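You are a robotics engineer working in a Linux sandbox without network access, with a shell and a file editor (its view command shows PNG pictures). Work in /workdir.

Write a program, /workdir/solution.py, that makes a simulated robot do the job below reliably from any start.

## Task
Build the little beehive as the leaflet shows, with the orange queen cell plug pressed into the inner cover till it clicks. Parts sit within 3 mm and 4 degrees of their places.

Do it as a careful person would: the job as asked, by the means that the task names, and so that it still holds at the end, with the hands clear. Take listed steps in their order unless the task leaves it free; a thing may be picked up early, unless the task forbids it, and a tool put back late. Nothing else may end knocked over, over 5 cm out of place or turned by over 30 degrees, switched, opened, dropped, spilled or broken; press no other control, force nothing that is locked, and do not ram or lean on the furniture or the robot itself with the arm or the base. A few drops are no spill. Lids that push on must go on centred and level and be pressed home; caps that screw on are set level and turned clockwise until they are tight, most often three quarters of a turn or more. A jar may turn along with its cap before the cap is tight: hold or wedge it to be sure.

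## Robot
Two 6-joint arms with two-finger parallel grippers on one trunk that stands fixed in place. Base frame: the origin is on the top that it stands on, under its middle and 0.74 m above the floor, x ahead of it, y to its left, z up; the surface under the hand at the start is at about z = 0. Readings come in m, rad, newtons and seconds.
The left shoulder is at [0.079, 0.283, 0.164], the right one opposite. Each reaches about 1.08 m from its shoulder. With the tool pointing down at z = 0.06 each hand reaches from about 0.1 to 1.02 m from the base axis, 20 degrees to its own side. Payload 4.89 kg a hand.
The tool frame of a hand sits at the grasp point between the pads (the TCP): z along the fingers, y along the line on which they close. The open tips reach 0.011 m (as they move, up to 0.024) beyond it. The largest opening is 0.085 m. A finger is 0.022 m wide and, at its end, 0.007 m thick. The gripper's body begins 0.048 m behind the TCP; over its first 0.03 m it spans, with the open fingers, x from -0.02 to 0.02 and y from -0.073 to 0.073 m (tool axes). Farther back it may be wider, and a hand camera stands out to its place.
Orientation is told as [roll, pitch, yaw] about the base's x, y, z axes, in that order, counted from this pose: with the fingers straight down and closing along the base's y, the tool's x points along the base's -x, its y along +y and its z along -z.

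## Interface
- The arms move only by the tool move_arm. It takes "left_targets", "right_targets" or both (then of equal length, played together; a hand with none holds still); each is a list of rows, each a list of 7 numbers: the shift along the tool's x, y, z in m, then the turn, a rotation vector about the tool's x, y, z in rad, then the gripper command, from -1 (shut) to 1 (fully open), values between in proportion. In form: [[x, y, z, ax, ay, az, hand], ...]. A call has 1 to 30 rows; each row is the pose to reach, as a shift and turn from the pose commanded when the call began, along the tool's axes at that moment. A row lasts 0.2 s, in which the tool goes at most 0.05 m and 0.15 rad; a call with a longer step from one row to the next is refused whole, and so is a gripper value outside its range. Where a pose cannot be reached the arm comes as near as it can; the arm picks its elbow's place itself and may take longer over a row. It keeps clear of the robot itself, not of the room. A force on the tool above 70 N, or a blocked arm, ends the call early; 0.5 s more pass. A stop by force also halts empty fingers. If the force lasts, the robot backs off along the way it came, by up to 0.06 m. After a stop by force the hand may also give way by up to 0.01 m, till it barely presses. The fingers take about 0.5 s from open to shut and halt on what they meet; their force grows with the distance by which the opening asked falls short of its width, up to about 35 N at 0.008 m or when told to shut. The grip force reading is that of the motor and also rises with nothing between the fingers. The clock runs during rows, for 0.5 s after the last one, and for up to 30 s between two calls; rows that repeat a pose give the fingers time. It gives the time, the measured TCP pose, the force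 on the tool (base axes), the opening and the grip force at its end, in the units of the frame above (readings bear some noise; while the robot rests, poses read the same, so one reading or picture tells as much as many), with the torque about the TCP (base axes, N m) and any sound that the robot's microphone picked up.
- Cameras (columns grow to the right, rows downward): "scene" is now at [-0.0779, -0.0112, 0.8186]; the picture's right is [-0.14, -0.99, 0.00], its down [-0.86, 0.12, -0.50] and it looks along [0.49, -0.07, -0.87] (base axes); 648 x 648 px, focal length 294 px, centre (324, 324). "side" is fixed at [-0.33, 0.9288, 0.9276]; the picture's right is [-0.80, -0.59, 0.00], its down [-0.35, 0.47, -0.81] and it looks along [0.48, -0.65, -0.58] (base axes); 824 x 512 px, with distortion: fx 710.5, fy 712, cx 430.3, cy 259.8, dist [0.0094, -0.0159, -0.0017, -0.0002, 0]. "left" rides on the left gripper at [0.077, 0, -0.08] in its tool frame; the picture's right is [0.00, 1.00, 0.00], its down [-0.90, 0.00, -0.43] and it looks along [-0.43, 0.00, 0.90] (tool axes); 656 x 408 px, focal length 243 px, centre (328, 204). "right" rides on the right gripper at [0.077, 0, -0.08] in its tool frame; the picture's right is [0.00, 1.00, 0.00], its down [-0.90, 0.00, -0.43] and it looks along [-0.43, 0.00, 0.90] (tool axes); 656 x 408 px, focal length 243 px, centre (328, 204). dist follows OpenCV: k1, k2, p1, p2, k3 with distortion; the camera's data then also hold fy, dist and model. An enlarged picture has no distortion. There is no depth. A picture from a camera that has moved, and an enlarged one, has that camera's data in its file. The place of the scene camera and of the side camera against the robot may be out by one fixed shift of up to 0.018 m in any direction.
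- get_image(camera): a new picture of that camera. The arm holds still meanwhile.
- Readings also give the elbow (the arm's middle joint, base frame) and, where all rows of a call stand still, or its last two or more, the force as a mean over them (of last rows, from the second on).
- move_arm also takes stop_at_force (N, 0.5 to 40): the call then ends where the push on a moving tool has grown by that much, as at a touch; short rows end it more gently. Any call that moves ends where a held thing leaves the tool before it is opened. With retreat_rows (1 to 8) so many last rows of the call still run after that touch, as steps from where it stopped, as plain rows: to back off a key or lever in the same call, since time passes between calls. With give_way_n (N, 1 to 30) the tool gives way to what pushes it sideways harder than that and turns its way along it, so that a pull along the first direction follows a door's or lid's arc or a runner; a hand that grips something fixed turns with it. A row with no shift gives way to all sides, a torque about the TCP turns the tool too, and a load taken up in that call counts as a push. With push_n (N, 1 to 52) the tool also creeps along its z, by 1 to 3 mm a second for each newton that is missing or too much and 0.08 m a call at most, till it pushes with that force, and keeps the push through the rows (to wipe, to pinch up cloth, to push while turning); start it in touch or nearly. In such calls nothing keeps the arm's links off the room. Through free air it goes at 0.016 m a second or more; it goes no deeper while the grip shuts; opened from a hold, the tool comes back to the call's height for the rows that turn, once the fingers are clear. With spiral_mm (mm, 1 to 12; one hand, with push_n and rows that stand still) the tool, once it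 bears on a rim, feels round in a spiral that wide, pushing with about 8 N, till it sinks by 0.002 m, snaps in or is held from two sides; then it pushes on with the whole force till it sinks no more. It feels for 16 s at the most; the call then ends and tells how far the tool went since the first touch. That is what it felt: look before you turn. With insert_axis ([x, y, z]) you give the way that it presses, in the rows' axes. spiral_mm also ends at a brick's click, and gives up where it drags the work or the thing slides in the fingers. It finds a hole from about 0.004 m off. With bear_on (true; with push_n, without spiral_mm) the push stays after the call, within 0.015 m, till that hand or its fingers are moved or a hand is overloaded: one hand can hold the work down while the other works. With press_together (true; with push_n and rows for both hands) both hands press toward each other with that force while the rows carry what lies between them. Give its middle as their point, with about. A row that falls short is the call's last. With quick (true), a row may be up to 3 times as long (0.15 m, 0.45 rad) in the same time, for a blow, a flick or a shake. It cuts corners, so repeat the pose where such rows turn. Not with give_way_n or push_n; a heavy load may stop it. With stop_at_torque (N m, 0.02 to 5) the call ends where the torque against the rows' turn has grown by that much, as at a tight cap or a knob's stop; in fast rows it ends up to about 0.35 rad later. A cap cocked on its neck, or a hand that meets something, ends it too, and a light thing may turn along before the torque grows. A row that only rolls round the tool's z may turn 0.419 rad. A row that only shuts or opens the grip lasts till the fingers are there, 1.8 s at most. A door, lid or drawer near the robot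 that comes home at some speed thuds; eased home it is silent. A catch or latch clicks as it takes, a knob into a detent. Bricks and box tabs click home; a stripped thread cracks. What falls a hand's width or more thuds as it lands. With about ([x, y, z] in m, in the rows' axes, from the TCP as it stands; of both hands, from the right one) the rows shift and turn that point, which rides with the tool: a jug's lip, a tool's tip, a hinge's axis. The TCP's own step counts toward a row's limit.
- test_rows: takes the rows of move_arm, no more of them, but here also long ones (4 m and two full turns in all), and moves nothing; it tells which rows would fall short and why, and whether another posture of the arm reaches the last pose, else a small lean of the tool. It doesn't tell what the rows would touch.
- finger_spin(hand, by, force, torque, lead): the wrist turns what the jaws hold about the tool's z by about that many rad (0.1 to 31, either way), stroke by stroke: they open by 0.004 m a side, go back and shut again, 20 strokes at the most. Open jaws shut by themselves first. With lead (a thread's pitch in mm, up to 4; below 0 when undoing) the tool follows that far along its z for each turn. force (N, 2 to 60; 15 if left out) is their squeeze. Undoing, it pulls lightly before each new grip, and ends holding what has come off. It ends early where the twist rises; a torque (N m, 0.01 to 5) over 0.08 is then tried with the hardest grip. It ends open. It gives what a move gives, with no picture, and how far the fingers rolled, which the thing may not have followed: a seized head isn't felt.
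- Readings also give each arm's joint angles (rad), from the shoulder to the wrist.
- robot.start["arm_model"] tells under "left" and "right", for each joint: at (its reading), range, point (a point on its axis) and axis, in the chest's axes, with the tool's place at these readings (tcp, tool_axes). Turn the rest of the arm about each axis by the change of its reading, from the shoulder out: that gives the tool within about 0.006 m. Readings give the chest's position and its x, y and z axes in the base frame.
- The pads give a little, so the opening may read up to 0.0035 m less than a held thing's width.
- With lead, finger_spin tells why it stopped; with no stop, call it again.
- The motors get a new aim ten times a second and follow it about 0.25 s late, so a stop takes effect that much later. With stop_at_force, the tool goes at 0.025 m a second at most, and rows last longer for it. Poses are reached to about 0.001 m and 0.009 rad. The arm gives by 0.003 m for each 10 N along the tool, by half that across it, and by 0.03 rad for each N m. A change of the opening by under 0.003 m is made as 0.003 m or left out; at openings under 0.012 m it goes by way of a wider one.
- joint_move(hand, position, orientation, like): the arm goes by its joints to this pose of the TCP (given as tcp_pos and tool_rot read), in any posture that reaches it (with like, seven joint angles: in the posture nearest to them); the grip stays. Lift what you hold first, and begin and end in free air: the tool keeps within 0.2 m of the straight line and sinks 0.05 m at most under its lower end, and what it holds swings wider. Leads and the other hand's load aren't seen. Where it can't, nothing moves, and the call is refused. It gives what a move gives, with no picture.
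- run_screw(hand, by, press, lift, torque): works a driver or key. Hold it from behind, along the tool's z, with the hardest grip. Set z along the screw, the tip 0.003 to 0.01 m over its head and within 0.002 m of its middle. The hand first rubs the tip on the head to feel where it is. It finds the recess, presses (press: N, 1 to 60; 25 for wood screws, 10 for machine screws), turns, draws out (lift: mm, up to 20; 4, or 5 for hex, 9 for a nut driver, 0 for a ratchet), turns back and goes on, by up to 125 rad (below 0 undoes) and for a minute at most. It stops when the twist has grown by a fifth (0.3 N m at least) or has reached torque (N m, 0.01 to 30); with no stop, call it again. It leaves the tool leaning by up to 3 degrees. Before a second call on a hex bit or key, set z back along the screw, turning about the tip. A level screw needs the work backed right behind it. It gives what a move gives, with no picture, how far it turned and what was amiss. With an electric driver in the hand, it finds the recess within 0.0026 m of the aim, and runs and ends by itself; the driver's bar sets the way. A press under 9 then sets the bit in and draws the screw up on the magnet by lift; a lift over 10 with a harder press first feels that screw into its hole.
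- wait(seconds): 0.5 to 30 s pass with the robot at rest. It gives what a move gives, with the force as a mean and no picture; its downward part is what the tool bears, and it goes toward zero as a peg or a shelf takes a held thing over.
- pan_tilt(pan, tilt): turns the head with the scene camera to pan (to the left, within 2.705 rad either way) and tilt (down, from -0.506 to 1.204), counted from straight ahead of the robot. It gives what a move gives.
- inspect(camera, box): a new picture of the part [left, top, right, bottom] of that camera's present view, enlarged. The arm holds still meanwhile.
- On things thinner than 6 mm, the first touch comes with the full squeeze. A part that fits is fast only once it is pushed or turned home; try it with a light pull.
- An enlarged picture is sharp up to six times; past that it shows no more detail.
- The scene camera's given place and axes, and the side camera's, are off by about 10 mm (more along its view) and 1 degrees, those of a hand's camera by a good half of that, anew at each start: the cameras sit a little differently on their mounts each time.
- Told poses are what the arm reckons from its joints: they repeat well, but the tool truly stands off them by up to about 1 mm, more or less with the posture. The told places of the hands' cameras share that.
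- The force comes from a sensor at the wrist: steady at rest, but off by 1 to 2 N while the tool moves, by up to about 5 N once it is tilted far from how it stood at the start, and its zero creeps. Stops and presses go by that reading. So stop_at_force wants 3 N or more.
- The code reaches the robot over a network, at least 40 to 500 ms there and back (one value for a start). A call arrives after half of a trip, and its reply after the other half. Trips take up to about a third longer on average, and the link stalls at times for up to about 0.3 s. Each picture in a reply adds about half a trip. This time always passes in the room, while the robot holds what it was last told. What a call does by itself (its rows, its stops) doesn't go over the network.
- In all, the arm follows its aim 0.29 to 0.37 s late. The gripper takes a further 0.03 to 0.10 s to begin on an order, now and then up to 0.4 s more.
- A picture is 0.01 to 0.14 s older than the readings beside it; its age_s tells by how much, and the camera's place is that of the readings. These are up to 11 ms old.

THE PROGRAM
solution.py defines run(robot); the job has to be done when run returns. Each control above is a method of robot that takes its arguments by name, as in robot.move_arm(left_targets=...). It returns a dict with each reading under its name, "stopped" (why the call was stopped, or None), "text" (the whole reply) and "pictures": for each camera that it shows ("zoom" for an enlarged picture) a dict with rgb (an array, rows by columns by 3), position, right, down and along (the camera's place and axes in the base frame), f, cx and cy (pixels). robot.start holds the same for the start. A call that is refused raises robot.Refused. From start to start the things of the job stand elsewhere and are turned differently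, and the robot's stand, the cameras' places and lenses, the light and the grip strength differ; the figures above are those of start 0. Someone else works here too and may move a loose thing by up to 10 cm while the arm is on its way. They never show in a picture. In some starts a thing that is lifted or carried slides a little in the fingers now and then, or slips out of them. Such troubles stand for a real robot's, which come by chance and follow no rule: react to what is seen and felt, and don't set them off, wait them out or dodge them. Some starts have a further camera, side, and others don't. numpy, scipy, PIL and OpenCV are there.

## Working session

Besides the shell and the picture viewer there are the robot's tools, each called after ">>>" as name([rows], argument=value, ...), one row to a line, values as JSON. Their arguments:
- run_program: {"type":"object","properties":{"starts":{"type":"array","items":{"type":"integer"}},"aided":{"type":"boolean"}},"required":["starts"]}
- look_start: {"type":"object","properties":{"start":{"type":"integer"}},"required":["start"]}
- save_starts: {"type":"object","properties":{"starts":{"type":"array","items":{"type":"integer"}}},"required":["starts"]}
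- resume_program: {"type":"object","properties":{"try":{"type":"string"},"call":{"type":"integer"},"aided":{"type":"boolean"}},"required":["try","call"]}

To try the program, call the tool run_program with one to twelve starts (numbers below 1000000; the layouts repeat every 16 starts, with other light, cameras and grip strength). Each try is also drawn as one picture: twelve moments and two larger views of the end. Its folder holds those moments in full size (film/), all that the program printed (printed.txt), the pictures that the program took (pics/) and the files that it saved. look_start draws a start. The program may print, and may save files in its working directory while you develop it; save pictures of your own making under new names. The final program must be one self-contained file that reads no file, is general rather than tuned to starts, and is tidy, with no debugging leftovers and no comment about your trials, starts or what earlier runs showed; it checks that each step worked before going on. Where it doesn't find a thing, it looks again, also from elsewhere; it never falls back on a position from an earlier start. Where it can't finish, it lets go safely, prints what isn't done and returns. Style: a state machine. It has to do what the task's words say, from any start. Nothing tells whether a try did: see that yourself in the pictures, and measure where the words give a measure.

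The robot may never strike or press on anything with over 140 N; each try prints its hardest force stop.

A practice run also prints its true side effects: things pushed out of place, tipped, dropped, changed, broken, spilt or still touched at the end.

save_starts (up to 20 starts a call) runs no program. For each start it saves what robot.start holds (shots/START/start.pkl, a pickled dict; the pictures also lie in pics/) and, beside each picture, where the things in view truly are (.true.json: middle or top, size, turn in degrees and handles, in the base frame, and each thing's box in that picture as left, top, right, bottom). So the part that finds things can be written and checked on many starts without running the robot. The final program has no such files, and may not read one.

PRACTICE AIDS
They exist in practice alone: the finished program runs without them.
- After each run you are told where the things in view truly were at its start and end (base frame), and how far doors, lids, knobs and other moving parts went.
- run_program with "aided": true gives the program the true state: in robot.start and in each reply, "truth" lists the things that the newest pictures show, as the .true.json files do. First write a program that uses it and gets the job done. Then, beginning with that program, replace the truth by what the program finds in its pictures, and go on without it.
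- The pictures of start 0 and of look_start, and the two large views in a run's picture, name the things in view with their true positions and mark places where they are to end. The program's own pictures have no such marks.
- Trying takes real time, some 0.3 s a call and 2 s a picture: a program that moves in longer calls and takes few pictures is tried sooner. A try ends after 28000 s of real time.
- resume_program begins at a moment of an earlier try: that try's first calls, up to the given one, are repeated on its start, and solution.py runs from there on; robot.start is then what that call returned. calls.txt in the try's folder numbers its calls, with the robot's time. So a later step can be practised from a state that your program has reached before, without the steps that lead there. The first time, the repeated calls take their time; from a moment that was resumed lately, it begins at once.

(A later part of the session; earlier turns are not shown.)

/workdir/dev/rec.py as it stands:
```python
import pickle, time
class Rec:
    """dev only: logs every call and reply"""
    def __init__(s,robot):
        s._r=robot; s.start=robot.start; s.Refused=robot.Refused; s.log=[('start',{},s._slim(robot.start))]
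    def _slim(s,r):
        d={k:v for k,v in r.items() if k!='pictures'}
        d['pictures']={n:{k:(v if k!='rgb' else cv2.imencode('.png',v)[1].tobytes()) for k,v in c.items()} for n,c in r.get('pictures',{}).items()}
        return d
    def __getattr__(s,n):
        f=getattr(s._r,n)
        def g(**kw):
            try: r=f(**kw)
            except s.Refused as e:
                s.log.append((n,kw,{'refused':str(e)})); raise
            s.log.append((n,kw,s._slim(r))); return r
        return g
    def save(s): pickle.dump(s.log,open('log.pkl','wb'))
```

>>> run_program(starts=[176,177,178,179,180,181,182,183,184,185,186,187], aided=true)

```text
start 176: the program ran to its end; ended at 969 s after 558 calls; force stops 0; side effects: none; picture: runs/037_start176/film.png
truly, at the start (base frame, m): hive floor middle [0.403, 0.01, 0.068], turned 85.0 degrees; blue side board middle [0.204, 0.277, 0.069], turned -104.0 degrees; blue side board middle [0.247, 0.266, 0.069], turned -104.0 degrees; yellow entrance board middle [0.289, 0.256, 0.069], turned -104.0 degrees; white vent board middle [0.332, 0.245, 0.069], turned -104.0 degrees; wax frame middle [0.172, -0.138, 0.058], turned -111.0 degrees; wax frame middle [0.156, -0.181, 0.058], turned -111.0 degrees; wax frame middle [0.139, -0.224, 0.058], turned -111.0 degrees; fondant feeder middle [0.264, -0.376, 0.05], turned -128.0 degrees; inner cover middle [0.502, 0.266, 0.014], turned -91.0 degrees; hive roof middle [0.528, -0.237, 0.034], turned -174.0 degrees; queen cell plug middle [0.559, -0.102, 0.008], turned -126.0 degrees; beehive leaflet middle [0.708, 0.29, 0.133], turned -89.0 degrees; cell block middle [0.226, -0.03, 0.017], turned -90.0 degrees; hand brush middle [0.74,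 -0.42, 0.039], turned -82.0 degrees
truly, at the end (base frame, m): hive floor middle [0.403, 0.01, 0.068], turned 85.0 degrees; blue side board middle [0.396, 0.107, 0.075], turned -5.0 degrees; blue side board middle [0.381, -0.086, 0.075], turned 175.0 degrees; yellow entrance board middle [0.456, 0.006, 0.075], turned 85.0 degrees; white vent board middle [0.322, 0.016, 0.075], turned 85.0 degrees; wax frame middle [0.388, -0.009, 0.076], turned -94.0 degrees; wax frame middle [0.383, -0.049, 0.076], turned -95.0 degrees; wax frame middle [0.39, 0.03, 0.076], turned -95.0 degrees; fondant feeder middle [0.393, 0.071, 0.076], turned 85.0 degrees; inner cover middle [0.388, 0.011, 0.144], turned 85.0 degrees; hive roof middle [0.528, -0.237, 0.034], turned -175.0 degrees; queen cell plug middle [0.542, -0.112, 0.008], turned 71.0 degrees
Setback: the frame has slipped out of the right hand
Setback: the feeder has slipped out of the right hand
Setback: the plug has slipped out of the right hand
Setback: the queen cell plug had to be shifted
Setback: the queen cell plug had to be shifted
Setback: the queen cell plug had to be shifted
Setback: the queen cell plug had to be shifted
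Setback: the queen cell plug had to be shifted
Setback: the fingers did not close on the queen cell plug
Setback: the fingers did not close on the queen cell plug
Not done: queen cell plug, roof
calls 558 cpu 118

start 177: the program ran to its end; ended at 928 s after 536 calls; force stops 0; side effects: none; picture: runs/037_start177/film.png
truly, at the start (base frame, m): hive floor middle [0.418, 0.192, 0.068], turned -106.0 degrees; blue side board middle [0.233, 0.495, 0.069], turned -100.0 degrees; blue side board middle [0.276, 0.487, 0.069], turned -100.0 degrees; yellow entrance board middle [0.319, 0.479, 0.069], turned -100.0 degrees; white vent board middle [0.362, 0.471, 0.069], turned -100.0 degrees; wax frame middle [0.176, 0.022, 0.058], turned -82.0 degrees; wax frame middle [0.183, -0.023, 0.058], turned -82.0 degrees; wax frame middle [0.189, -0.069, 0.058], turned -82.0 degrees; fondant feeder middle [0.395, -0.224, 0.05], turned 29.0 degrees; inner cover middle [0.495, 0.456, 0.014], turned -89.0 degrees; hive roof middle [0.567, -0.122, 0.034], turned 84.0 degrees; queen cell plug middle [0.111, 0.175, 0.008], turned -99.0 degrees; beehive leaflet middle [0.707, 0.495, 0.133], turned -85.0 degrees; board rack middle [0.298, 0.483, 0.013], turned -100.0 degrees; cell block middle [0.226, 0.17, 0.017], turned -90.0 degrees; frame rack middle [0.183, -0.023, 0.011], turned -82.0 degrees
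truly, at the end (base frame, m): hive floor middle [0.418, 0.192, 0.068], turned -106.0 degrees; blue side board middle [0.406, 0.095, 0.075], turned 164.0 degrees; blue side board middle [0.458, 0.281, 0.075], turned 164.0 degrees; yellow entrance board middle [0.368, 0.207, 0.075], turned -106.0 degrees; white vent board middle [0.496, 0.17, 0.075], turned -106.0 degrees; wax frame middle [0.427, 0.17, 0.076], turned -106.0 degrees; wax frame middle [0.449, 0.246, 0.076], turned -106.0 degrees; wax frame middle [0.438, 0.208, 0.076], turned -107.0 degrees; fondant feeder middle [0.416, 0.131, 0.076], turned 73.0 degrees; inner cover middle [0.431, 0.189, 0.144], turned -106.0 degrees; hive roof middle [0.433, 0.189, 0.154], turned -106.0 degrees; queen cell plug middle [0.442, 0.228, 0.133], turned -5.0 degrees
Setback: the frame has slipped out of the right hand
Setback: the frame has slipped out of the left hand
Setback: the roof has slipped out of the right hand
The hive is built.
calls 536 cpu 119

start 178: the program ran to its end; ended at 802 s after 443 calls; force stops 0; side effects: none; picture: runs/037_start178/film.png
truly, at the start (base frame, m): hive floor middle [0.389, 0.011, 0.068], turned -84.0 degrees; blue side board middle [0.213, 0.293, 0.069], turned -92.0 degrees; blue side board middle [0.257, 0.291, 0.069], turned -92.0 degrees; yellow entrance board middle [0.301, 0.289, 0.069], turned -92.0 degrees; white vent board middle [0.345, 0.287, 0.069], turned -92.0 degrees; wax frame middle [0.214, -0.199, 0.058], turned -96.0 degrees; wax frame middle [0.209, -0.244, 0.058], turned -96.0 degrees; wax frame middle [0.203, -0.29, 0.058], turned -96.0 degrees; fondant feeder middle [0.197, -0.42, 0.05], turned 167.0 degrees; inner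 cover middle [0.494, 0.328, 0.014], turned -97.0 degrees; hive roof middle [0.537, -0.285, 0.034], turned -109.0 degrees; queen cell plug middle [0.223, 0.108, 0.008], turned 127.0 degrees; beehive leaflet middle [0.701, 0.3, 0.133], turned -90.0 degrees; board rack middle [0.279, 0.29, 0.013], turned -92.0 degrees; cell block middle [0.226, -0.03, 0.017], turned -90.0 degrees
truly, at the end (base frame, m): hive floor middle [0.391, 0.011, 0.068], turned -85.0 degrees; blue side board middle [0.415, -0.085, 0.075], turned 5.0 degrees; blue side board middle [0.396, 0.108, 0.075], turned -175.0 degrees; yellow entrance board middle [0.338, 0.006, 0.075], turned 95.0 degrees; white vent board middle [0.472, 0.018, 0.075], turned 95.0 degrees; wax frame middle [0.4, 0.072, 0.076], turned -85.0 degrees; wax frame middle [0.403, 0.033, 0.076], turned 95.0 degrees; wax frame middle [0.406, -0.007, 0.076], turned -85.0 degrees; fondant feeder middle [0.411, -0.047, 0.076], turned 95.0 degrees; inner cover middle [0.406, 0.011, 0.144], turned -84.0 degrees; hive roof middle [0.407, 0.012, 0.154], turned -84.0 degrees; queen cell plug middle [0.402, 0.051, 0.133], turned 53.0 degrees
Setback: the vent board has slipped out of the left hand
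Setback: the frame has slipped out of the right hand
Setback: the roof has slipped out of the right hand
The hive is built.
calls 443 cpu 90

start 179: the program ran to its end; ended at 408 s after 222 calls; force stops 0; side effects: none; picture: runs/037_start179/film.png
truly, at the start (base frame, m): hive floor middle [0.425, -0.006, 0.068], turned -90.0 degrees; blue side board middle [0.175, 0.299, 0.069], turned -108.0 degrees; blue side board middle [0.216, 0.286, 0.069], turned -108.0 degrees; yellow entrance board middle [0.258, 0.272, 0.069], turned -108.0 degrees; white vent board middle [0.3, 0.258, 0.069], turned -108.0 degrees; wax frame middle [0.239, -0.201, 0.058], turned -110.0 degrees; wax frame middle [0.223, -0.245, 0.058], turned -110.0 degrees; wax frame middle [0.207, -0.288, 0.058], turned -110.0 degrees; fondant feeder middle [0.401, -0.334, 0.05], turned 20.0 degrees; inner cover middle [0.464, 0.293, 0.014], turned 73.0 degrees; hive roof middle [0.586, -0.287, 0.034], turned -89.0 degrees; queen cell plug middle [0.251, 0.038, 0.008], turned -68.0 degrees; beehive leaflet middle [0.702, 0.285, 0.133], turned -89.0 degrees; board rack middle [0.237, 0.279, 0.013], turned -108.0 degrees
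truly, at the end (base frame, m): hive floor middle [0.42, -0.002, 0.068], turned -89.0 degrees; blue side board middle [0.436, -0.099, 0.075], turned 1.0 degrees; blue side board middle [0.434, 0.095, 0.075], turned -179.0 degrees; yellow entrance board middle [0.259, 0.272, 0.069], turned -108.0 degrees; white vent board middle [0.503, 0.0, 0.075], turned 91.0 degrees; wax frame middle [0.239, -0.201, 0.058], turned -110.0 degrees; wax frame middle [0.223, -0.245, 0.058], turned -110.0 degrees; wax frame middle [0.207, -0.288, 0.058], turned -110.0 degrees; fondant feeder middle [0.401, -0.334, 0.05], turned 20.0 degrees; inner cover middle [0.464, 0.293, 0.014], turned 73.0 degrees; hive roof middle [0.586, -0.287, 0.034], turned -89.0 degrees; queen cell plug middle [0.251, 0.038, 0.008], turned -68.0 degrees
Setback: the hive is not where it was
Setback: the hive is not where it was
Setback: the hive is not where it was
Setback: the hive is not where it was
Setback: the hive is not where it was
Setback: the hive is not where it was
Setback: the hive is not where it was
Setback: the hive is not where it was
Not done: right blue side board, yellow entrance board, first wax frame, second wax frame, third wax frame, fondant feeder, inner cover, queen cell plug, roof
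calls 222 cpu 54

start 180: the program ran to its end; ended at 717 s after 411 calls; force stops 0; side effects: none; picture: runs/037_start180/film.png
truly, at the start (base frame, m): hive floor middle [0.406, 0.01, 0.068], turned -85.0 degrees; blue side board middle [0.148, 0.231, 0.069], turned -75.0 degrees; blue side board middle [0.19, 0.243, 0.069], turned -75.0 degrees; yellow entrance board middle [0.226, 0.253, 0.069], turned -75.0 degrees; white vent board middle [0.267, 0.265, 0.069], turned -75.0 degrees; wax frame middle [0.311, -0.166, 0.058], turned -113.0 degrees; wax frame middle [0.294, -0.209, 0.058], turned -113.0 degrees; wax frame middle [0.276, -0.251, 0.058], turned -113.0 degrees; fondant feeder middle [0.285, -0.445, 0.05], turned -167.0 degrees; inner cover middle [0.412, 0.324, 0.014], turned -82.0 degrees; hive roof middle [0.569, -0.273, 0.034], turned -101.0 degrees; queen cell plug middle [0.189, 0.083, 0.008], turned -149.0 degrees; board rack middle [0.204, 0.246, 0.013], turned -75.0 degrees; hand brush middle [0.74, -0.42, 0.039], turned -82.0 degrees; cell block middle [0.226, -0.03, 0.017], turned -90.0 degrees; beehive leaflet middle [0.71, 0.346, 0.133], turned -94.0 degrees
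truly, at the end (base frame, m): hive floor middle [0.406, 0.01, 0.068], turned -85.0 degrees; blue side board middle [0.412, 0.107, 0.075], turned 5.0 degrees; blue side board middle [0.431, -0.086, 0.075], turned 5.0 degrees; yellow entrance board middle [0.354, 0.005, 0.075], turned -85.0 degrees; white vent board middle [0.487, 0.017, 0.075], turned -85.0 degrees; wax frame middle [0.423, -0.008, 0.076], turned -85.0 degrees; wax frame middle [0.415, 0.071, 0.076], turned -85.0 degrees; wax frame middle [0.42, 0.031, 0.076], turned -85.0 degrees; fondant feeder middle [0.426, -0.048, 0.076], turned -85.0 degrees; inner cover middle [0.421, 0.011, 0.144], turned -85.0 degrees; hive roof middle [0.422, 0.011, 0.154], turned -85.0 degrees; queen cell plug middle [0.417, 0.05, 0.133], turned -1.0 degrees
Setback: the frame has slipped out of the right hand
Setback: the plug has slipped out of the left hand
Setback: the roof has slipped out of the right hand
The hive is built.
calls 411 cpu 80

start 181: the program ran to its end; ended at 919 s after 439 calls; force stops 0; side effects: none; picture: runs/037_start181/film.png
truly, at the start (base frame, m): hive floor middle [0.401, 0.017, 0.068], turned 97.0 degrees; blue side board middle [0.167, 0.237, 0.069], turned -67.0 degrees; blue side board middle [0.2, 0.251, 0.069], turned -67.0 degrees; yellow entrance board middle [0.241, 0.268, 0.069], turned -67.0 degrees; white vent board middle [0.281, 0.286, 0.069], turned -67.0 degrees; wax frame middle [0.213, -0.191, 0.058], turned -86.0 degrees; wax frame middle [0.216, -0.237, 0.058], turned -86.0 degrees; wax frame middle [0.219, -0.283, 0.058], turned -86.0 degrees; fondant feeder middle [0.349, -0.402, 0.05], turned -64.0 degrees; inner cover middle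 [0.455, 0.283, 0.014], turned -103.0 degrees; hive roof middle [0.554, -0.281, 0.034], turned -79.0 degrees; queen cell plug middle [0.117, 0.059, 0.008], turned 30.0 degrees; board rack middle [0.221, 0.26, 0.013], turned -67.0 degrees; beehive leaflet middle [0.706, 0.251, 0.133], turned -91.0 degrees; cell block middle [0.226, -0.03, 0.017], turned -90.0 degrees
truly, at the end (base frame, m): hive floor middle [0.401, 0.02, 0.068], turned 97.0 degrees; blue side board middle [0.375, 0.114, 0.075], turned 7.0 degrees; blue side board middle [0.396, -0.079, 0.075], turned 7.0 degrees; yellow entrance board middle [0.452, 0.026, 0.075], turned -83.0 degrees; white vent board middle [0.319, 0.01, 0.075], turned -83.0 degrees; wax frame middle [0.387, -0.002, 0.076], turned -83.0 degrees; wax frame middle [0.392, -0.041, 0.076], turned -84.0 degrees; wax frame middle [0.382, 0.038, 0.076], turned -83.0 degrees; fondant feeder middle [0.379, 0.078, 0.076], turned -83.0 degrees; inner cover middle [0.386, 0.018, 0.144], turned 97.0 degrees; hive roof middle [0.386, 0.019, 0.154], turned 97.0 degrees; queen cell plug middle [0.39, -0.022, 0.133], turned 92.0 degrees
Setback: the entrance board has slipped out of the left hand
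Setback: the feeder has slipped out of the right hand
Setback: the plug has slipped out of the right hand
The hive is built.
calls 439 cpu 81

start 182: the program ran to its end; ended at 807 s after 451 calls; force stops 0; side effects: none; picture: runs/037_start182/film.png
truly, at the start (base frame, m): hive floor middle [0.444, -0.094, 0.068], turned 115.0 degrees; blue side board middle [0.203, 0.199, 0.069], turned -92.0 degrees; blue side board middle [0.247, 0.197, 0.069], turned -92.0 degrees; yellow entrance board middle [0.291, 0.195, 0.069], turned -92.0 degrees; white vent board middle [0.335, 0.193, 0.069], turned -92.0 degrees; wax frame middle [0.284, -0.282, 0.058], turned -84.0 degrees; wax frame middle [0.289, -0.328, 0.058], turned -84.0 degrees; wax frame middle [0.294, -0.374, 0.058], turned -84.0 degrees; inner cover middle [0.487, 0.229, 0.014], turned -97.0 degrees; hive roof middle [0.553, -0.491, 0.034], turned -97.0 degrees; queen cell plug middle [0.165, -0.252, 0.008], turned -110.0 degrees; beehive leaflet middle [0.703, 0.175, 0.133], turned -91.0 degrees; hand brush middle [0.74, -0.52, 0.039], turned -82.0 degrees; board rack middle [0.269, 0.196, 0.013], turned -92.0 degrees; frame rack middle [0.289, -0.328, 0.011], turned -84.0 degrees
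truly, at the end (base frame, m): hive floor middle [0.444, -0.094, 0.068], turned 115.0 degrees; blue side board middle [0.391, -0.012, 0.075], turned 25.0 degrees; blue side board middle [0.471, -0.188, 0.075], turned 25.0 degrees; yellow entrance board middle [0.491, -0.073, 0.075], turned -65.0 degrees; white vent board middle [0.369, -0.129, 0.075], turned -65.0 degrees; wax frame middle [0.456, -0.155, 0.076], turned -65.0 degrees; wax frame middle [0.421, -0.083, 0.076], turned 115.0 degrees; wax frame middle [0.439, -0.118, 0.076], turned -65.0 degrees; inner cover middle [0.43, -0.1, 0.144], turned 115.0 degrees; hive roof middle [0.43, -0.1, 0.154], turned 115.0 degrees; queen cell plug middle [0.447, -0.137, 0.133], turned -2.0 degrees
Setback: the vent board has slipped out of the left hand
Setback: the frame has slipped out of the right hand
Setback: the frame has slipped out of the left hand
Setback: the fingers did not close on the inner cover
The hive is built.
calls 451 cpu 90

start 183: the program ran to its end; ended at 900 s after 503 calls; force stops 0; side effects: none; picture: runs/037_start183/film.png
truly, at the start (base frame, m): hive floor middle [0.438, -0.132, 0.068], turned -92.0 degrees; blue side board middle [0.193, 0.096, 0.069], turned -91.0 degrees; blue side board middle [0.237, 0.096, 0.069], turned -91.0 degrees; yellow entrance board middle [0.281, 0.095, 0.069], turned -91.0 degrees; white vent board middle [0.325, 0.094, 0.069], turned -91.0 degrees; wax frame middle [0.308, -0.312, 0.058], turned -117.0 degrees; wax frame middle [0.287, -0.353, 0.058], turned -117.0 degrees; wax frame middle [0.267, -0.394, 0.058], turned -117.0 degrees; fondant feeder middle [0.178, -0.535, 0.05], turned -18.0 degrees; inner cover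 middle [0.468, 0.191, 0.014], turned -91.0 degrees; hive roof middle [0.49, -0.468, 0.034], turned 87.0 degrees; queen cell plug middle [0.229, -0.209, 0.008], turned 157.0 degrees; beehive leaflet middle [0.693, 0.216, 0.133], turned -92.0 degrees; hand brush middle [0.74, -0.52, 0.039], turned -82.0 degrees; board rack middle [0.259, 0.095, 0.013], turned -91.0 degrees
truly, at the end (base frame, m): hive floor middle [0.438, -0.132, 0.068], turned -92.0 degrees; blue side board middle [0.449, -0.229, 0.075], turned -2.0 degrees; blue side board middle [0.455, -0.035, 0.075], turned -2.0 degrees; yellow entrance board middle [0.385, -0.13, 0.075], turned -92.0 degrees; white vent board middle [0.52, -0.134, 0.075], turned -92.0 degrees; wax frame middle [0.455, -0.073, 0.076], turned -92.0 degrees; wax frame middle [0.453, -0.112, 0.076], turned -92.0 degrees; wax frame middle [0.452, -0.152, 0.076], turned -92.0 degrees; fondant feeder middle [0.45, -0.192, 0.076], turned -92.0 degrees; inner cover middle [0.452, -0.131, 0.144], turned -92.0 degrees; hive roof middle [0.453, -0.132, 0.154], turned -92.0 degrees; queen cell plug middle [0.454, -0.091, 0.133], turned 40.0 degrees
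Setback: the frame has slipped out of the right hand
Setback: the frame has slipped out of the right hand
Setback: the roof has slipped out of the right hand
The hive is built.
calls 503 cpu 136

start 184: the program ran to its end; ended at 755 s after 418 calls; force stops 0; side effects: none; picture: runs/037_start184/film.png
truly, at the start (base frame, m): hive floor middle [0.421, -0.133, 0.068], turned -91.0 degrees; blue side board middle [0.136, 0.041, 0.069], turned -78.0 degrees; blue side board middle [0.179, 0.05, 0.069], turned -78.0 degrees; yellow entrance board middle [0.222, 0.059, 0.069], turned -78.0 degrees; white vent board middle [0.265, 0.068, 0.069], turned -78.0 degrees; wax frame middle [0.292, -0.389, 0.058], turned -112.0 degrees; wax frame middle [0.276, -0.432, 0.058], turned -112.0 degrees; wax frame middle [0.259, -0.474, 0.058], turned -112.0 degrees; fondant feeder middle [0.127, -0.563, 0.05], turned -106.0 degrees; inner cover middle [0.436, 0.157, 0.014], turned -93.0 degrees; hive roof middle [0.522, -0.402, 0.034], turned 8.0 degrees; queen cell plug middle [0.288, -0.294, 0.008], turned 103.0 degrees; beehive leaflet middle [0.713, 0.114, 0.133], turned -89.0 degrees; hand brush middle [0.74, -0.57, 0.039], turned -82.0 degrees
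truly, at the end (base frame, m): hive floor middle [0.421, -0.133, 0.068], turned -91.0 degrees; blue side board middle [0.434, -0.231, 0.075], turned -1.0 degrees; blue side board middle [0.438, -0.036, 0.075], turned -1.0 degrees; yellow entrance board middle [0.369, -0.132, 0.075], turned -91.0 degrees; white vent board middle [0.503, -0.135, 0.075], turned -91.0 degrees; wax frame middle [0.437, -0.074, 0.076], turned -91.0 degrees; wax frame middle [0.437, -0.114, 0.076], turned -91.0 degrees; wax frame middle [0.436, -0.154, 0.076], turned -91.0 degrees; fondant feeder middle [0.435, -0.194, 0.076], turned -91.0 degrees; inner cover middle [0.436, -0.133, 0.144], turned -91.0 degrees; hive roof middle [0.436, -0.133, 0.154], turned 89.0 degrees; queen cell plug middle [0.436, -0.093, 0.133], turned -39.0 degrees
Setback: the entrance board has slipped out of the left hand
Setback: the frame has slipped out of the right hand
Setback: the roof has slipped out of the right hand
The hive is built.
calls 418 cpu 86

start 185: the program ran to its end; ended at 883 s after 491 calls; force stops 0; side effects: none; picture: runs/037_start185/film.png
truly, at the start (base frame, m): hive floor middle [0.414, -0.035, 0.068], turned -178.0 degrees; blue side board middle [0.178, 0.187, 0.069], turned -58.0 degrees; blue side board middle [0.216, 0.21, 0.069], turned -58.0 degrees; yellow entrance board middle [0.253, 0.233, 0.069], turned -58.0 degrees; white vent board middle [0.29, 0.256, 0.069], turned -58.0 degrees; wax frame middle [0.208, -0.145, 0.019], turned 87.0 degrees; wax frame middle [0.205, -0.17, 0.04], turned 87.0 degrees; wax frame middle [0.256, -0.245, 0.041], turned -81.0 degrees; fondant feeder middle [0.253, -0.416, 0.05], turned 106.0 degrees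; inner cover middle [0.475, 0.313, 0.014], turned -98.0 degrees; hive roof middle [0.548, -0.346, 0.034], turned -64.0 degrees; queen cell plug middle [0.136, 0.018, 0.008], turned -174.0 degrees; beehive leaflet middle [0.687, 0.3, 0.133], turned -90.0 degrees; board rack middle [0.234, 0.221, 0.013], turned -58.0 degrees
truly, at the end (base frame, m): hive floor middle [0.414, -0.035, 0.068], turned -179.0 degrees; blue side board middle [0.317, -0.053, 0.075], turned -89.0 degrees; blue side board middle [0.512, -0.048, 0.075], turned -89.0 degrees; yellow entrance board middle [0.412, 0.017, 0.075], turned 1.0 degrees; white vent board middle [0.415, -0.117, 0.075], turned 1.0 degrees; wax frame middle [0.394, -0.05, 0.076], turned -179.0 degrees; wax frame middle [0.434, -0.049, 0.076], turned -179.0 degrees; wax frame middle [0.474, -0.048, 0.076], turned 1.0 degrees; fondant feeder middle [0.354, -0.052, 0.076], turned -179.0 degrees; inner cover middle [0.414, -0.051, 0.144], turned -178.0 degrees; hive roof middle [0.414, -0.05, 0.154], turned 1.0 degrees; queen cell plug middle [0.454, -0.05, 0.133], turned 55.0 degrees
Setback: the vent board has slipped out of the left hand
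Setback: the frame has slipped out of the right hand
Setback: the right hand did not get where it was sent
Setback: the frame has slipped out of the right hand
The hive is built.
calls 491 cpu 153

start 186: the program ran to its end; ended at 926 s after 494 calls; force stops 0; side effects: none; picture: runs/037_start186/film.png
truly, at the start (base frame, m): hive floor middle [0.403, -0.132, 0.068], turned 173.0 degrees; blue side board middle [0.122, 0.094, 0.069], turned -58.0 degrees; blue side board middle [0.16, 0.117, 0.069], turned -58.0 degrees; yellow entrance board middle [0.197, 0.14, 0.069], turned -58.0 degrees; white vent board middle [0.235, 0.163, 0.069], turned -58.0 degrees; wax frame middle [0.336, -0.323, 0.058], turned -92.0 degrees; wax frame middle [0.335, -0.369, 0.058], turned -92.0 degrees; wax frame middle [0.334, -0.415, 0.058], turned -92.0 degrees; fondant feeder middle [0.333, -0.533, 0.05], turned -42.0 degrees; inner cover middle [0.44, 0.238, 0.014], turned -122.0 degrees; hive roof middle [0.54, -0.424, 0.034], turned 87.0 degrees; queen cell plug middle [0.192, -0.192, 0.008], turned -26.0 degrees; hand brush middle [0.74, -0.52, 0.039], turned -82.0 degrees; beehive leaflet middle [0.717, 0.199, 0.133], turned -92.0 degrees; frame rack middle [0.335, -0.369, 0.011], turned -92.0 degrees; board rack middle [0.178, 0.129, 0.013], turned -58.0 degrees
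truly, at the end (base frame, m): hive floor middle [0.403, -0.132, 0.068], turned 173.0 degrees; blue side board middle [0.305, -0.135, 0.075], turned -97.0 degrees; blue side board middle [0.498, -0.159, 0.075], turned -97.0 degrees; yellow entrance board middle [0.409, -0.081, 0.075], turned -7.0 degrees; white vent board middle [0.392, -0.214, 0.075], turned 173.0 degrees; wax frame middle [0.46, -0.155, 0.076], turned -7.0 degrees; wax frame middle [0.42, -0.15, 0.076], turned -7.0 degrees; wax frame middle [0.382, -0.145, 0.076], turned -7.0 degrees; fondant feeder middle [0.342, -0.14, 0.076], turned 173.0 degrees; inner cover middle [0.401, -0.147, 0.144], turned 173.0 degrees; hive roof middle [0.4, -0.147, 0.154], turned 173.0 degrees; queen cell plug middle [0.44, -0.152, 0.133], turned -146.0 degrees
Setback: the vent board has slipped out of the left hand
Setback: the vent board has slipped out of the right hand
Setback: the entrance board has slipped out of the left hand
Setback: the feeder has slipped out of the right hand
Setback: the plug has slipped out of the right hand
The hive is built.
calls 494 cpu 109

start 187: the program ran to its end; ended at 868 s after 464 calls; force stops 0; side effects: none; picture: runs/037_start187/film.png
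truly, at the start (base frame, m): hive floor middle [0.426, -0.196, 0.068], turned -78.0 degrees; blue side board middle [0.206, 0.097, 0.069], turned -106.0 degrees; blue side board middle [0.249, 0.085, 0.069], turned -106.0 degrees; yellow entrance board middle [0.291, 0.073, 0.069], turned -106.0 degrees; white vent board middle [0.333, 0.06, 0.069], turned -106.0 degrees; wax frame middle [0.303, -0.432, 0.058], turned -125.0 degrees; wax frame middle [0.277, -0.47, 0.058], turned -125.0 degrees; wax frame middle [0.251, -0.507, 0.058], turned -125.0 degrees; fondant feeder middle [0.2, -0.634, 0.05], turned -101.0 degrees; inner cover middle [0.484, 0.105, 0.014], turned -99.0 degrees; hive roof middle [0.529, -0.518, 0.034], turned -118.0 degrees; queen cell plug middle [0.243, -0.321, 0.008], turned 92.0 degrees; beehive leaflet middle [0.709, -0.053, 0.133], turned -87.0 degrees; hand brush middle [0.74, -0.62, 0.039], turned -82.0 degrees; frame rack middle [0.277, -0.47, 0.011], turned -125.0 degrees
truly, at the end (base frame, m): hive floor middle [0.426, -0.196, 0.068], turned -78.0 degrees; blue side board middle [0.46, -0.288, 0.075], turned -169.0 degrees; blue side board middle [0.421, -0.098, 0.075], turned 11.0 degrees; yellow entrance board middle [0.375, -0.207, 0.075], turned -78.0 degrees; white vent board middle [0.507, -0.18, 0.075], turned -78.0 degrees; wax frame middle [0.445, -0.213, 0.076], turned -79.0 degrees; wax frame middle [0.428, -0.134, 0.076], turned -78.0 degrees; wax frame middle [0.437, -0.173, 0.076], turned -79.0 degrees; fondant feeder middle [0.453, -0.252, 0.076], turned -78.0 degrees; inner cover middle [0.441, -0.193, 0.144], turned -78.0 degrees; hive roof middle [0.441, -0.193, 0.154], turned 102.0 degrees; queen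 cell plug middle [0.432, -0.154, 0.133], turned -120.0 degrees
Setback: the frame has slipped out of the right hand
Setback: the cover has slipped out of the left hand
Setback: the plug has slipped out of the left hand
The hive is built.
calls 464 cpu 135
```

```bash
cd /workdir; export OMP_NUM_THREADS=1; python dev/ev.py runs/037_start179 tr 0 | cut -c1-1200; python dev/ev.py runs/037_start179 all 1 | grep -v "^    "; python dev/ev.py runs/037_start176 tr 9 | cut -c1-2500; python dev/ev.py runs/037_start176 all 9 | grep -v "^     [lrc]"
```

```text
[0] get_bearings:1(20.3s) choose:59<vent board left cost 0.2 flaw 0.0 w 8> reach:59 grasp:67 lift:71 carry:72 align:74 lower:79 release:81 check:83
[1] choose:87 choose:87<side board left cost 0.4 flaw 0.0 w 8> reach:87 grasp:94 lift:98 carry:99 align:100 lower:105 release:107 check:109
[2] choose:113 choose:113<side board left cost 0.8 flaw 0.3 w 8> reach:113 grasp:120 lift:124 carry:125 align:127 lower:132 release:134 check:136(2.0s) choose:140<side board right cost -11.8 flaw 0.0 w 8> reach:140 choose:146<side board right cost -11.8 flaw 0.0 w 8> reach:146 grasp:151 lift:155 carry:156 align:158(3.1s)<!! the hive is not where it was> recover:162(2.0s)<!! the hive is not where it was> recover:170(1.7s)<!! the hive is not where it was> recover:177(1.9s)<!! the hive is not where it was> recover:185(2.2s)<!! the hive is not where it was> recover:193(2.1s)<!! the hive is not where it was> recover:201(2.0s)<!! the hive is not where it was> recover:209(2.0s)<!! the hive is not where it was> give_up:217
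7 93 side board slr  err [ 0.29 -1.19  0.48 -0.34  0.15] was [ 1.   0.7 -0.7  0.   0.4] e0.78 c0.84 s3.06
8 103 side board slr  err [1.15 0.09 0.26 0.16 0.8 ] was [-1.6  1.   0.5  0.1  0.2] e0.84 c0.97 s3.16
9 103 hive slr  [ 0.56 -0.08  0.05  0.25  0.01]
10 112 hive slr  [ 0.08 -0.09  0.05  0.24  0.01]
11 112 side board slr  err [ 0.52 -0.35 -0.33  0.47  0.11] was [ 1.2 -1.1  0.7  0.2  0.3] e0.87 c0.94 s1.59
12 119 side board slr  err [ 1.72  0.78 -0.68 -0.1   0.34] was [ 2.5  1.6 -0.9 -0.3  1.4] e0.87 c0.98 s2.40
13 130 side board slr  err [ 0.26 -1.01 -0.17 -0.51  0.38] was [-0.7  0.2 -0.3 -0.6  0.2] e0.91 c0.94 s2.76
14 130 hive slr  [ 1.35 -0.06  0.05  0.04  0.01]
15 139 hive slr  [ 1.04 -0.15  0.05  0.11  0.01]
16 139 side board slr  err [-0.07  1.17 -1.   -0.69  2.09] was [ 0.2 -1.4 -0.2 -0.6  0.2] e0.81 c0.87 s1.61
17 145 side board slr  err [-8.    3.22 -3.12 -0.19  4.15] was [-0.1  1.2 -1.  -0.7  2.1] e0.85 c0.85 s2.13
18 150 side board slr  err [-8.15  2.72 -3.09 -0.06  3.39] was [-8.   3.2 -3.1 -0.2  4.2] e0.82 c0.87 s1.89
19 161 side board slr  err [-3.25 -0.87 -3.8  -0.1  -0.12] was [-8.1 -0.5 -3.3  0.3 -0.8] e0.69 c0.89 s3.27
20 161 hive slr FAILED [ -4.96   1.85 -87.95  -0.89  -3.99]
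21 169 hive ssl FAILED [ 102.04  157.85 -259.95   -6.89   -4.99]
22 176 hive ssl FAILED [ 102.04  157.85 -257.95   -6.89   -4.99]
23 184 hive ssl FAILED [ 102.04  157.85 -255.95   -6.89   -4.99]
24 192 hive ssl FAILED [ 101.04  156.85 -253.95   -6.89   -4.99]
25 200 hive ssl FAILED [ 103.04  157.85 -250.95   -6.89   -4.99]
26 208 hive ssl FAILED [ 102.04  157.85 -247.95   -6.89   -5.99]
27 216 hive ssl FAILED [ 105.04  158.85 -246.95   -6.89   -5.99]

[9] choose:365 choose:365<plug right cost 1.5 flaw 0.5 w 22> reach:365 grasp:371 lift:375 carry:376<!! the plug has slipped out of the right hand> recover:378(2.2s) choose:389 recover:397(2.2s) choose:408 recover:415(2.3s) choose:426 recover:433(2.1s) choose:444 recover:451(2.2s) choose:462 recover:469(1.9s) choose:478<plug right cost 6.7 flaw 4.6 w 22> reach:478 grasp:486 lift:490 carry:491 align:492(1.6s) align:497 carry:501 offer:501(2.0s) take_over:512(1.7s)<plug left cost 9.1 flaw 5.5 w 10> reach:512 grasp:518<!! the fingers did not close on the queen cell plug> recover:524 carry:531 offer:531(2.3s) take_over:538(1.8s)<plug left cost 8.6 flaw 5.0 w 10> reach:538 grasp:544<!! the fingers did not close on the queen cell plug> give_up:550
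55 370 plug sr  err [ 0.32 -0.1  -0.36  0.   -1.46] was [-0.3 -0.5  0.3  0.   4.4] e0.93 c0.94 s2.26
56 388 hive sslr  [-0.4  -0.34  0.02  0.33  0.  ]
57 388 stock sslr cpu 1.3 7
     plug [  13.04   -3.24  -17.85    0.   -104.53] e0.69 c0.40 s3.55
58 407 hive sslr  [-0.39 -0.32  0.02  0.33  0.  ]
59 407 stock sslr cpu 1.2 7
     plug [  16.45   -3.5   -21.94    0.   -105.15] e0.73 c0.49 s2.53
60 425 hive sslr  [-0.19 -0.38  0.02  0.33  0.  ]
61 425 stock sslr cpu 1.3 7
     plug [  9.    -1.43 -18.46   0.   -91.59] e0.62 c0.34 s3.71
62 443 hive sslr  [-0.27 -0.36  0.02  0.35  0.  ]
63 443 stock sslr cpu 1.2 7
     plug [  12.75   -4.26  -19.98    0.   -109.49] e0.68 c0.37 s3.55
64 461 hive sslr  [-0.21 -0.25  0.02  0.37  0.  ]
65 461 stock sslr cpu 1.3 7
     plug [-15.3    2.27  -3.13   0.   -83.48] e0.59 c0.34 s3.09
66 477 hive sslr  [-0.13 -0.23  0.02  0.36  0.  ]
67 477 stock sslr cpu 1.1 7
     plug [-0.31  2.64 -1.37  0.   -0.42] e0.61 c0.88 s1.60
68 485 plug sr  err [-0.91  0.28  0.48  0.   -0.31] was [-0.3  2.6 -1.4  0.  -0.4] e0.94 c0.93 s1.81
69 495 plug slr  err [ -4.63  -3.13  -2.09   0.   -20.15] was [ -7.   -2.1   0.2   0.  -27.9] e0.69 c0.39 s3.47
70 495 hive slr  [ 0.44 -0.3   0.02  0.35  0.  ]
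71 500 plug slr  err [ 0.23 -0.53 -0.18  0.   -1.05] was [ -4.4  -3.4  -2.1   0.  -22. ] e0.89 c0.44 s3.31
72 500 hive slr  [ 0.52 -0.32  0.02  0.35  0.  ]
73 511 plug slr  err [ 0.06 -0.59  0.41  0.    0.51] was [-0.1 -0.6  0.2  0.   1.1] e0.92 c0.85 s4.10
74 517 plug slr  err [-0.04 -0.37  0.42  0.    0.24] was [ 0.1 -0.4  0.4  0.   0.5] e0.93 c0.84 s4.34
75 530 hive ssl  [ 0.14 -0.17  0.02  0.3   0.  ]
76 530 stock ssl cpu 0.1 7
     plug [-0.38 -0.21  0.22  0.    1.33] e0.82 c0.77 s1.29
77 537 plug slr  err [ 0.08 -0.09 -0.41  0.    0.05] was [ 0.1 -0.5  0.3  0.   1. ] e0.91 c0.82 s4.01
78 543 plug slr  err [ 0.04 -0.36 -0.13  0.   -0.13] was [-0.   0.  -0.4  0.   0. ] e0.92 c0.77 s3.88
```

```bash
cd /workdir; ls; wc -l src/*; ls runs 2>/dev/null | tail -5; cat build.sh
```

```text
__pycache__
backup
build.sh
dev
mos.py
pics
runs
shots
show.py
solution.py
src
src_012
start0
tile.py
tmp
   223 src/10_geometry.py
   151 src/20_parts.py
   133 src/30_body.py
   199 src/40_views.py
   242 src/45_search.py
   138 src/50_room.py
   150 src/55_arms.py
   106 src/60_eyes.py
   235 src/65_survey.py
   295 src/70_grips.py
   357 src/80_job.py
  2229 total
037_start183
037_start184
037_start185
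037_start186
037_start187
#!/bin/bash
# build.sh [dev [hook.py]] : joins src/* into solution.py
cd /workdir
if [ "$1" = dev ]; then cat src/*.py dev/rec.py $2 dev/trace.py | sed "s/^        print(f'In place.*/        pass/" > solution.py; else cat src/*.py > solution.py; fi
python -m py_compile solution.py && wc -l solution.py
```

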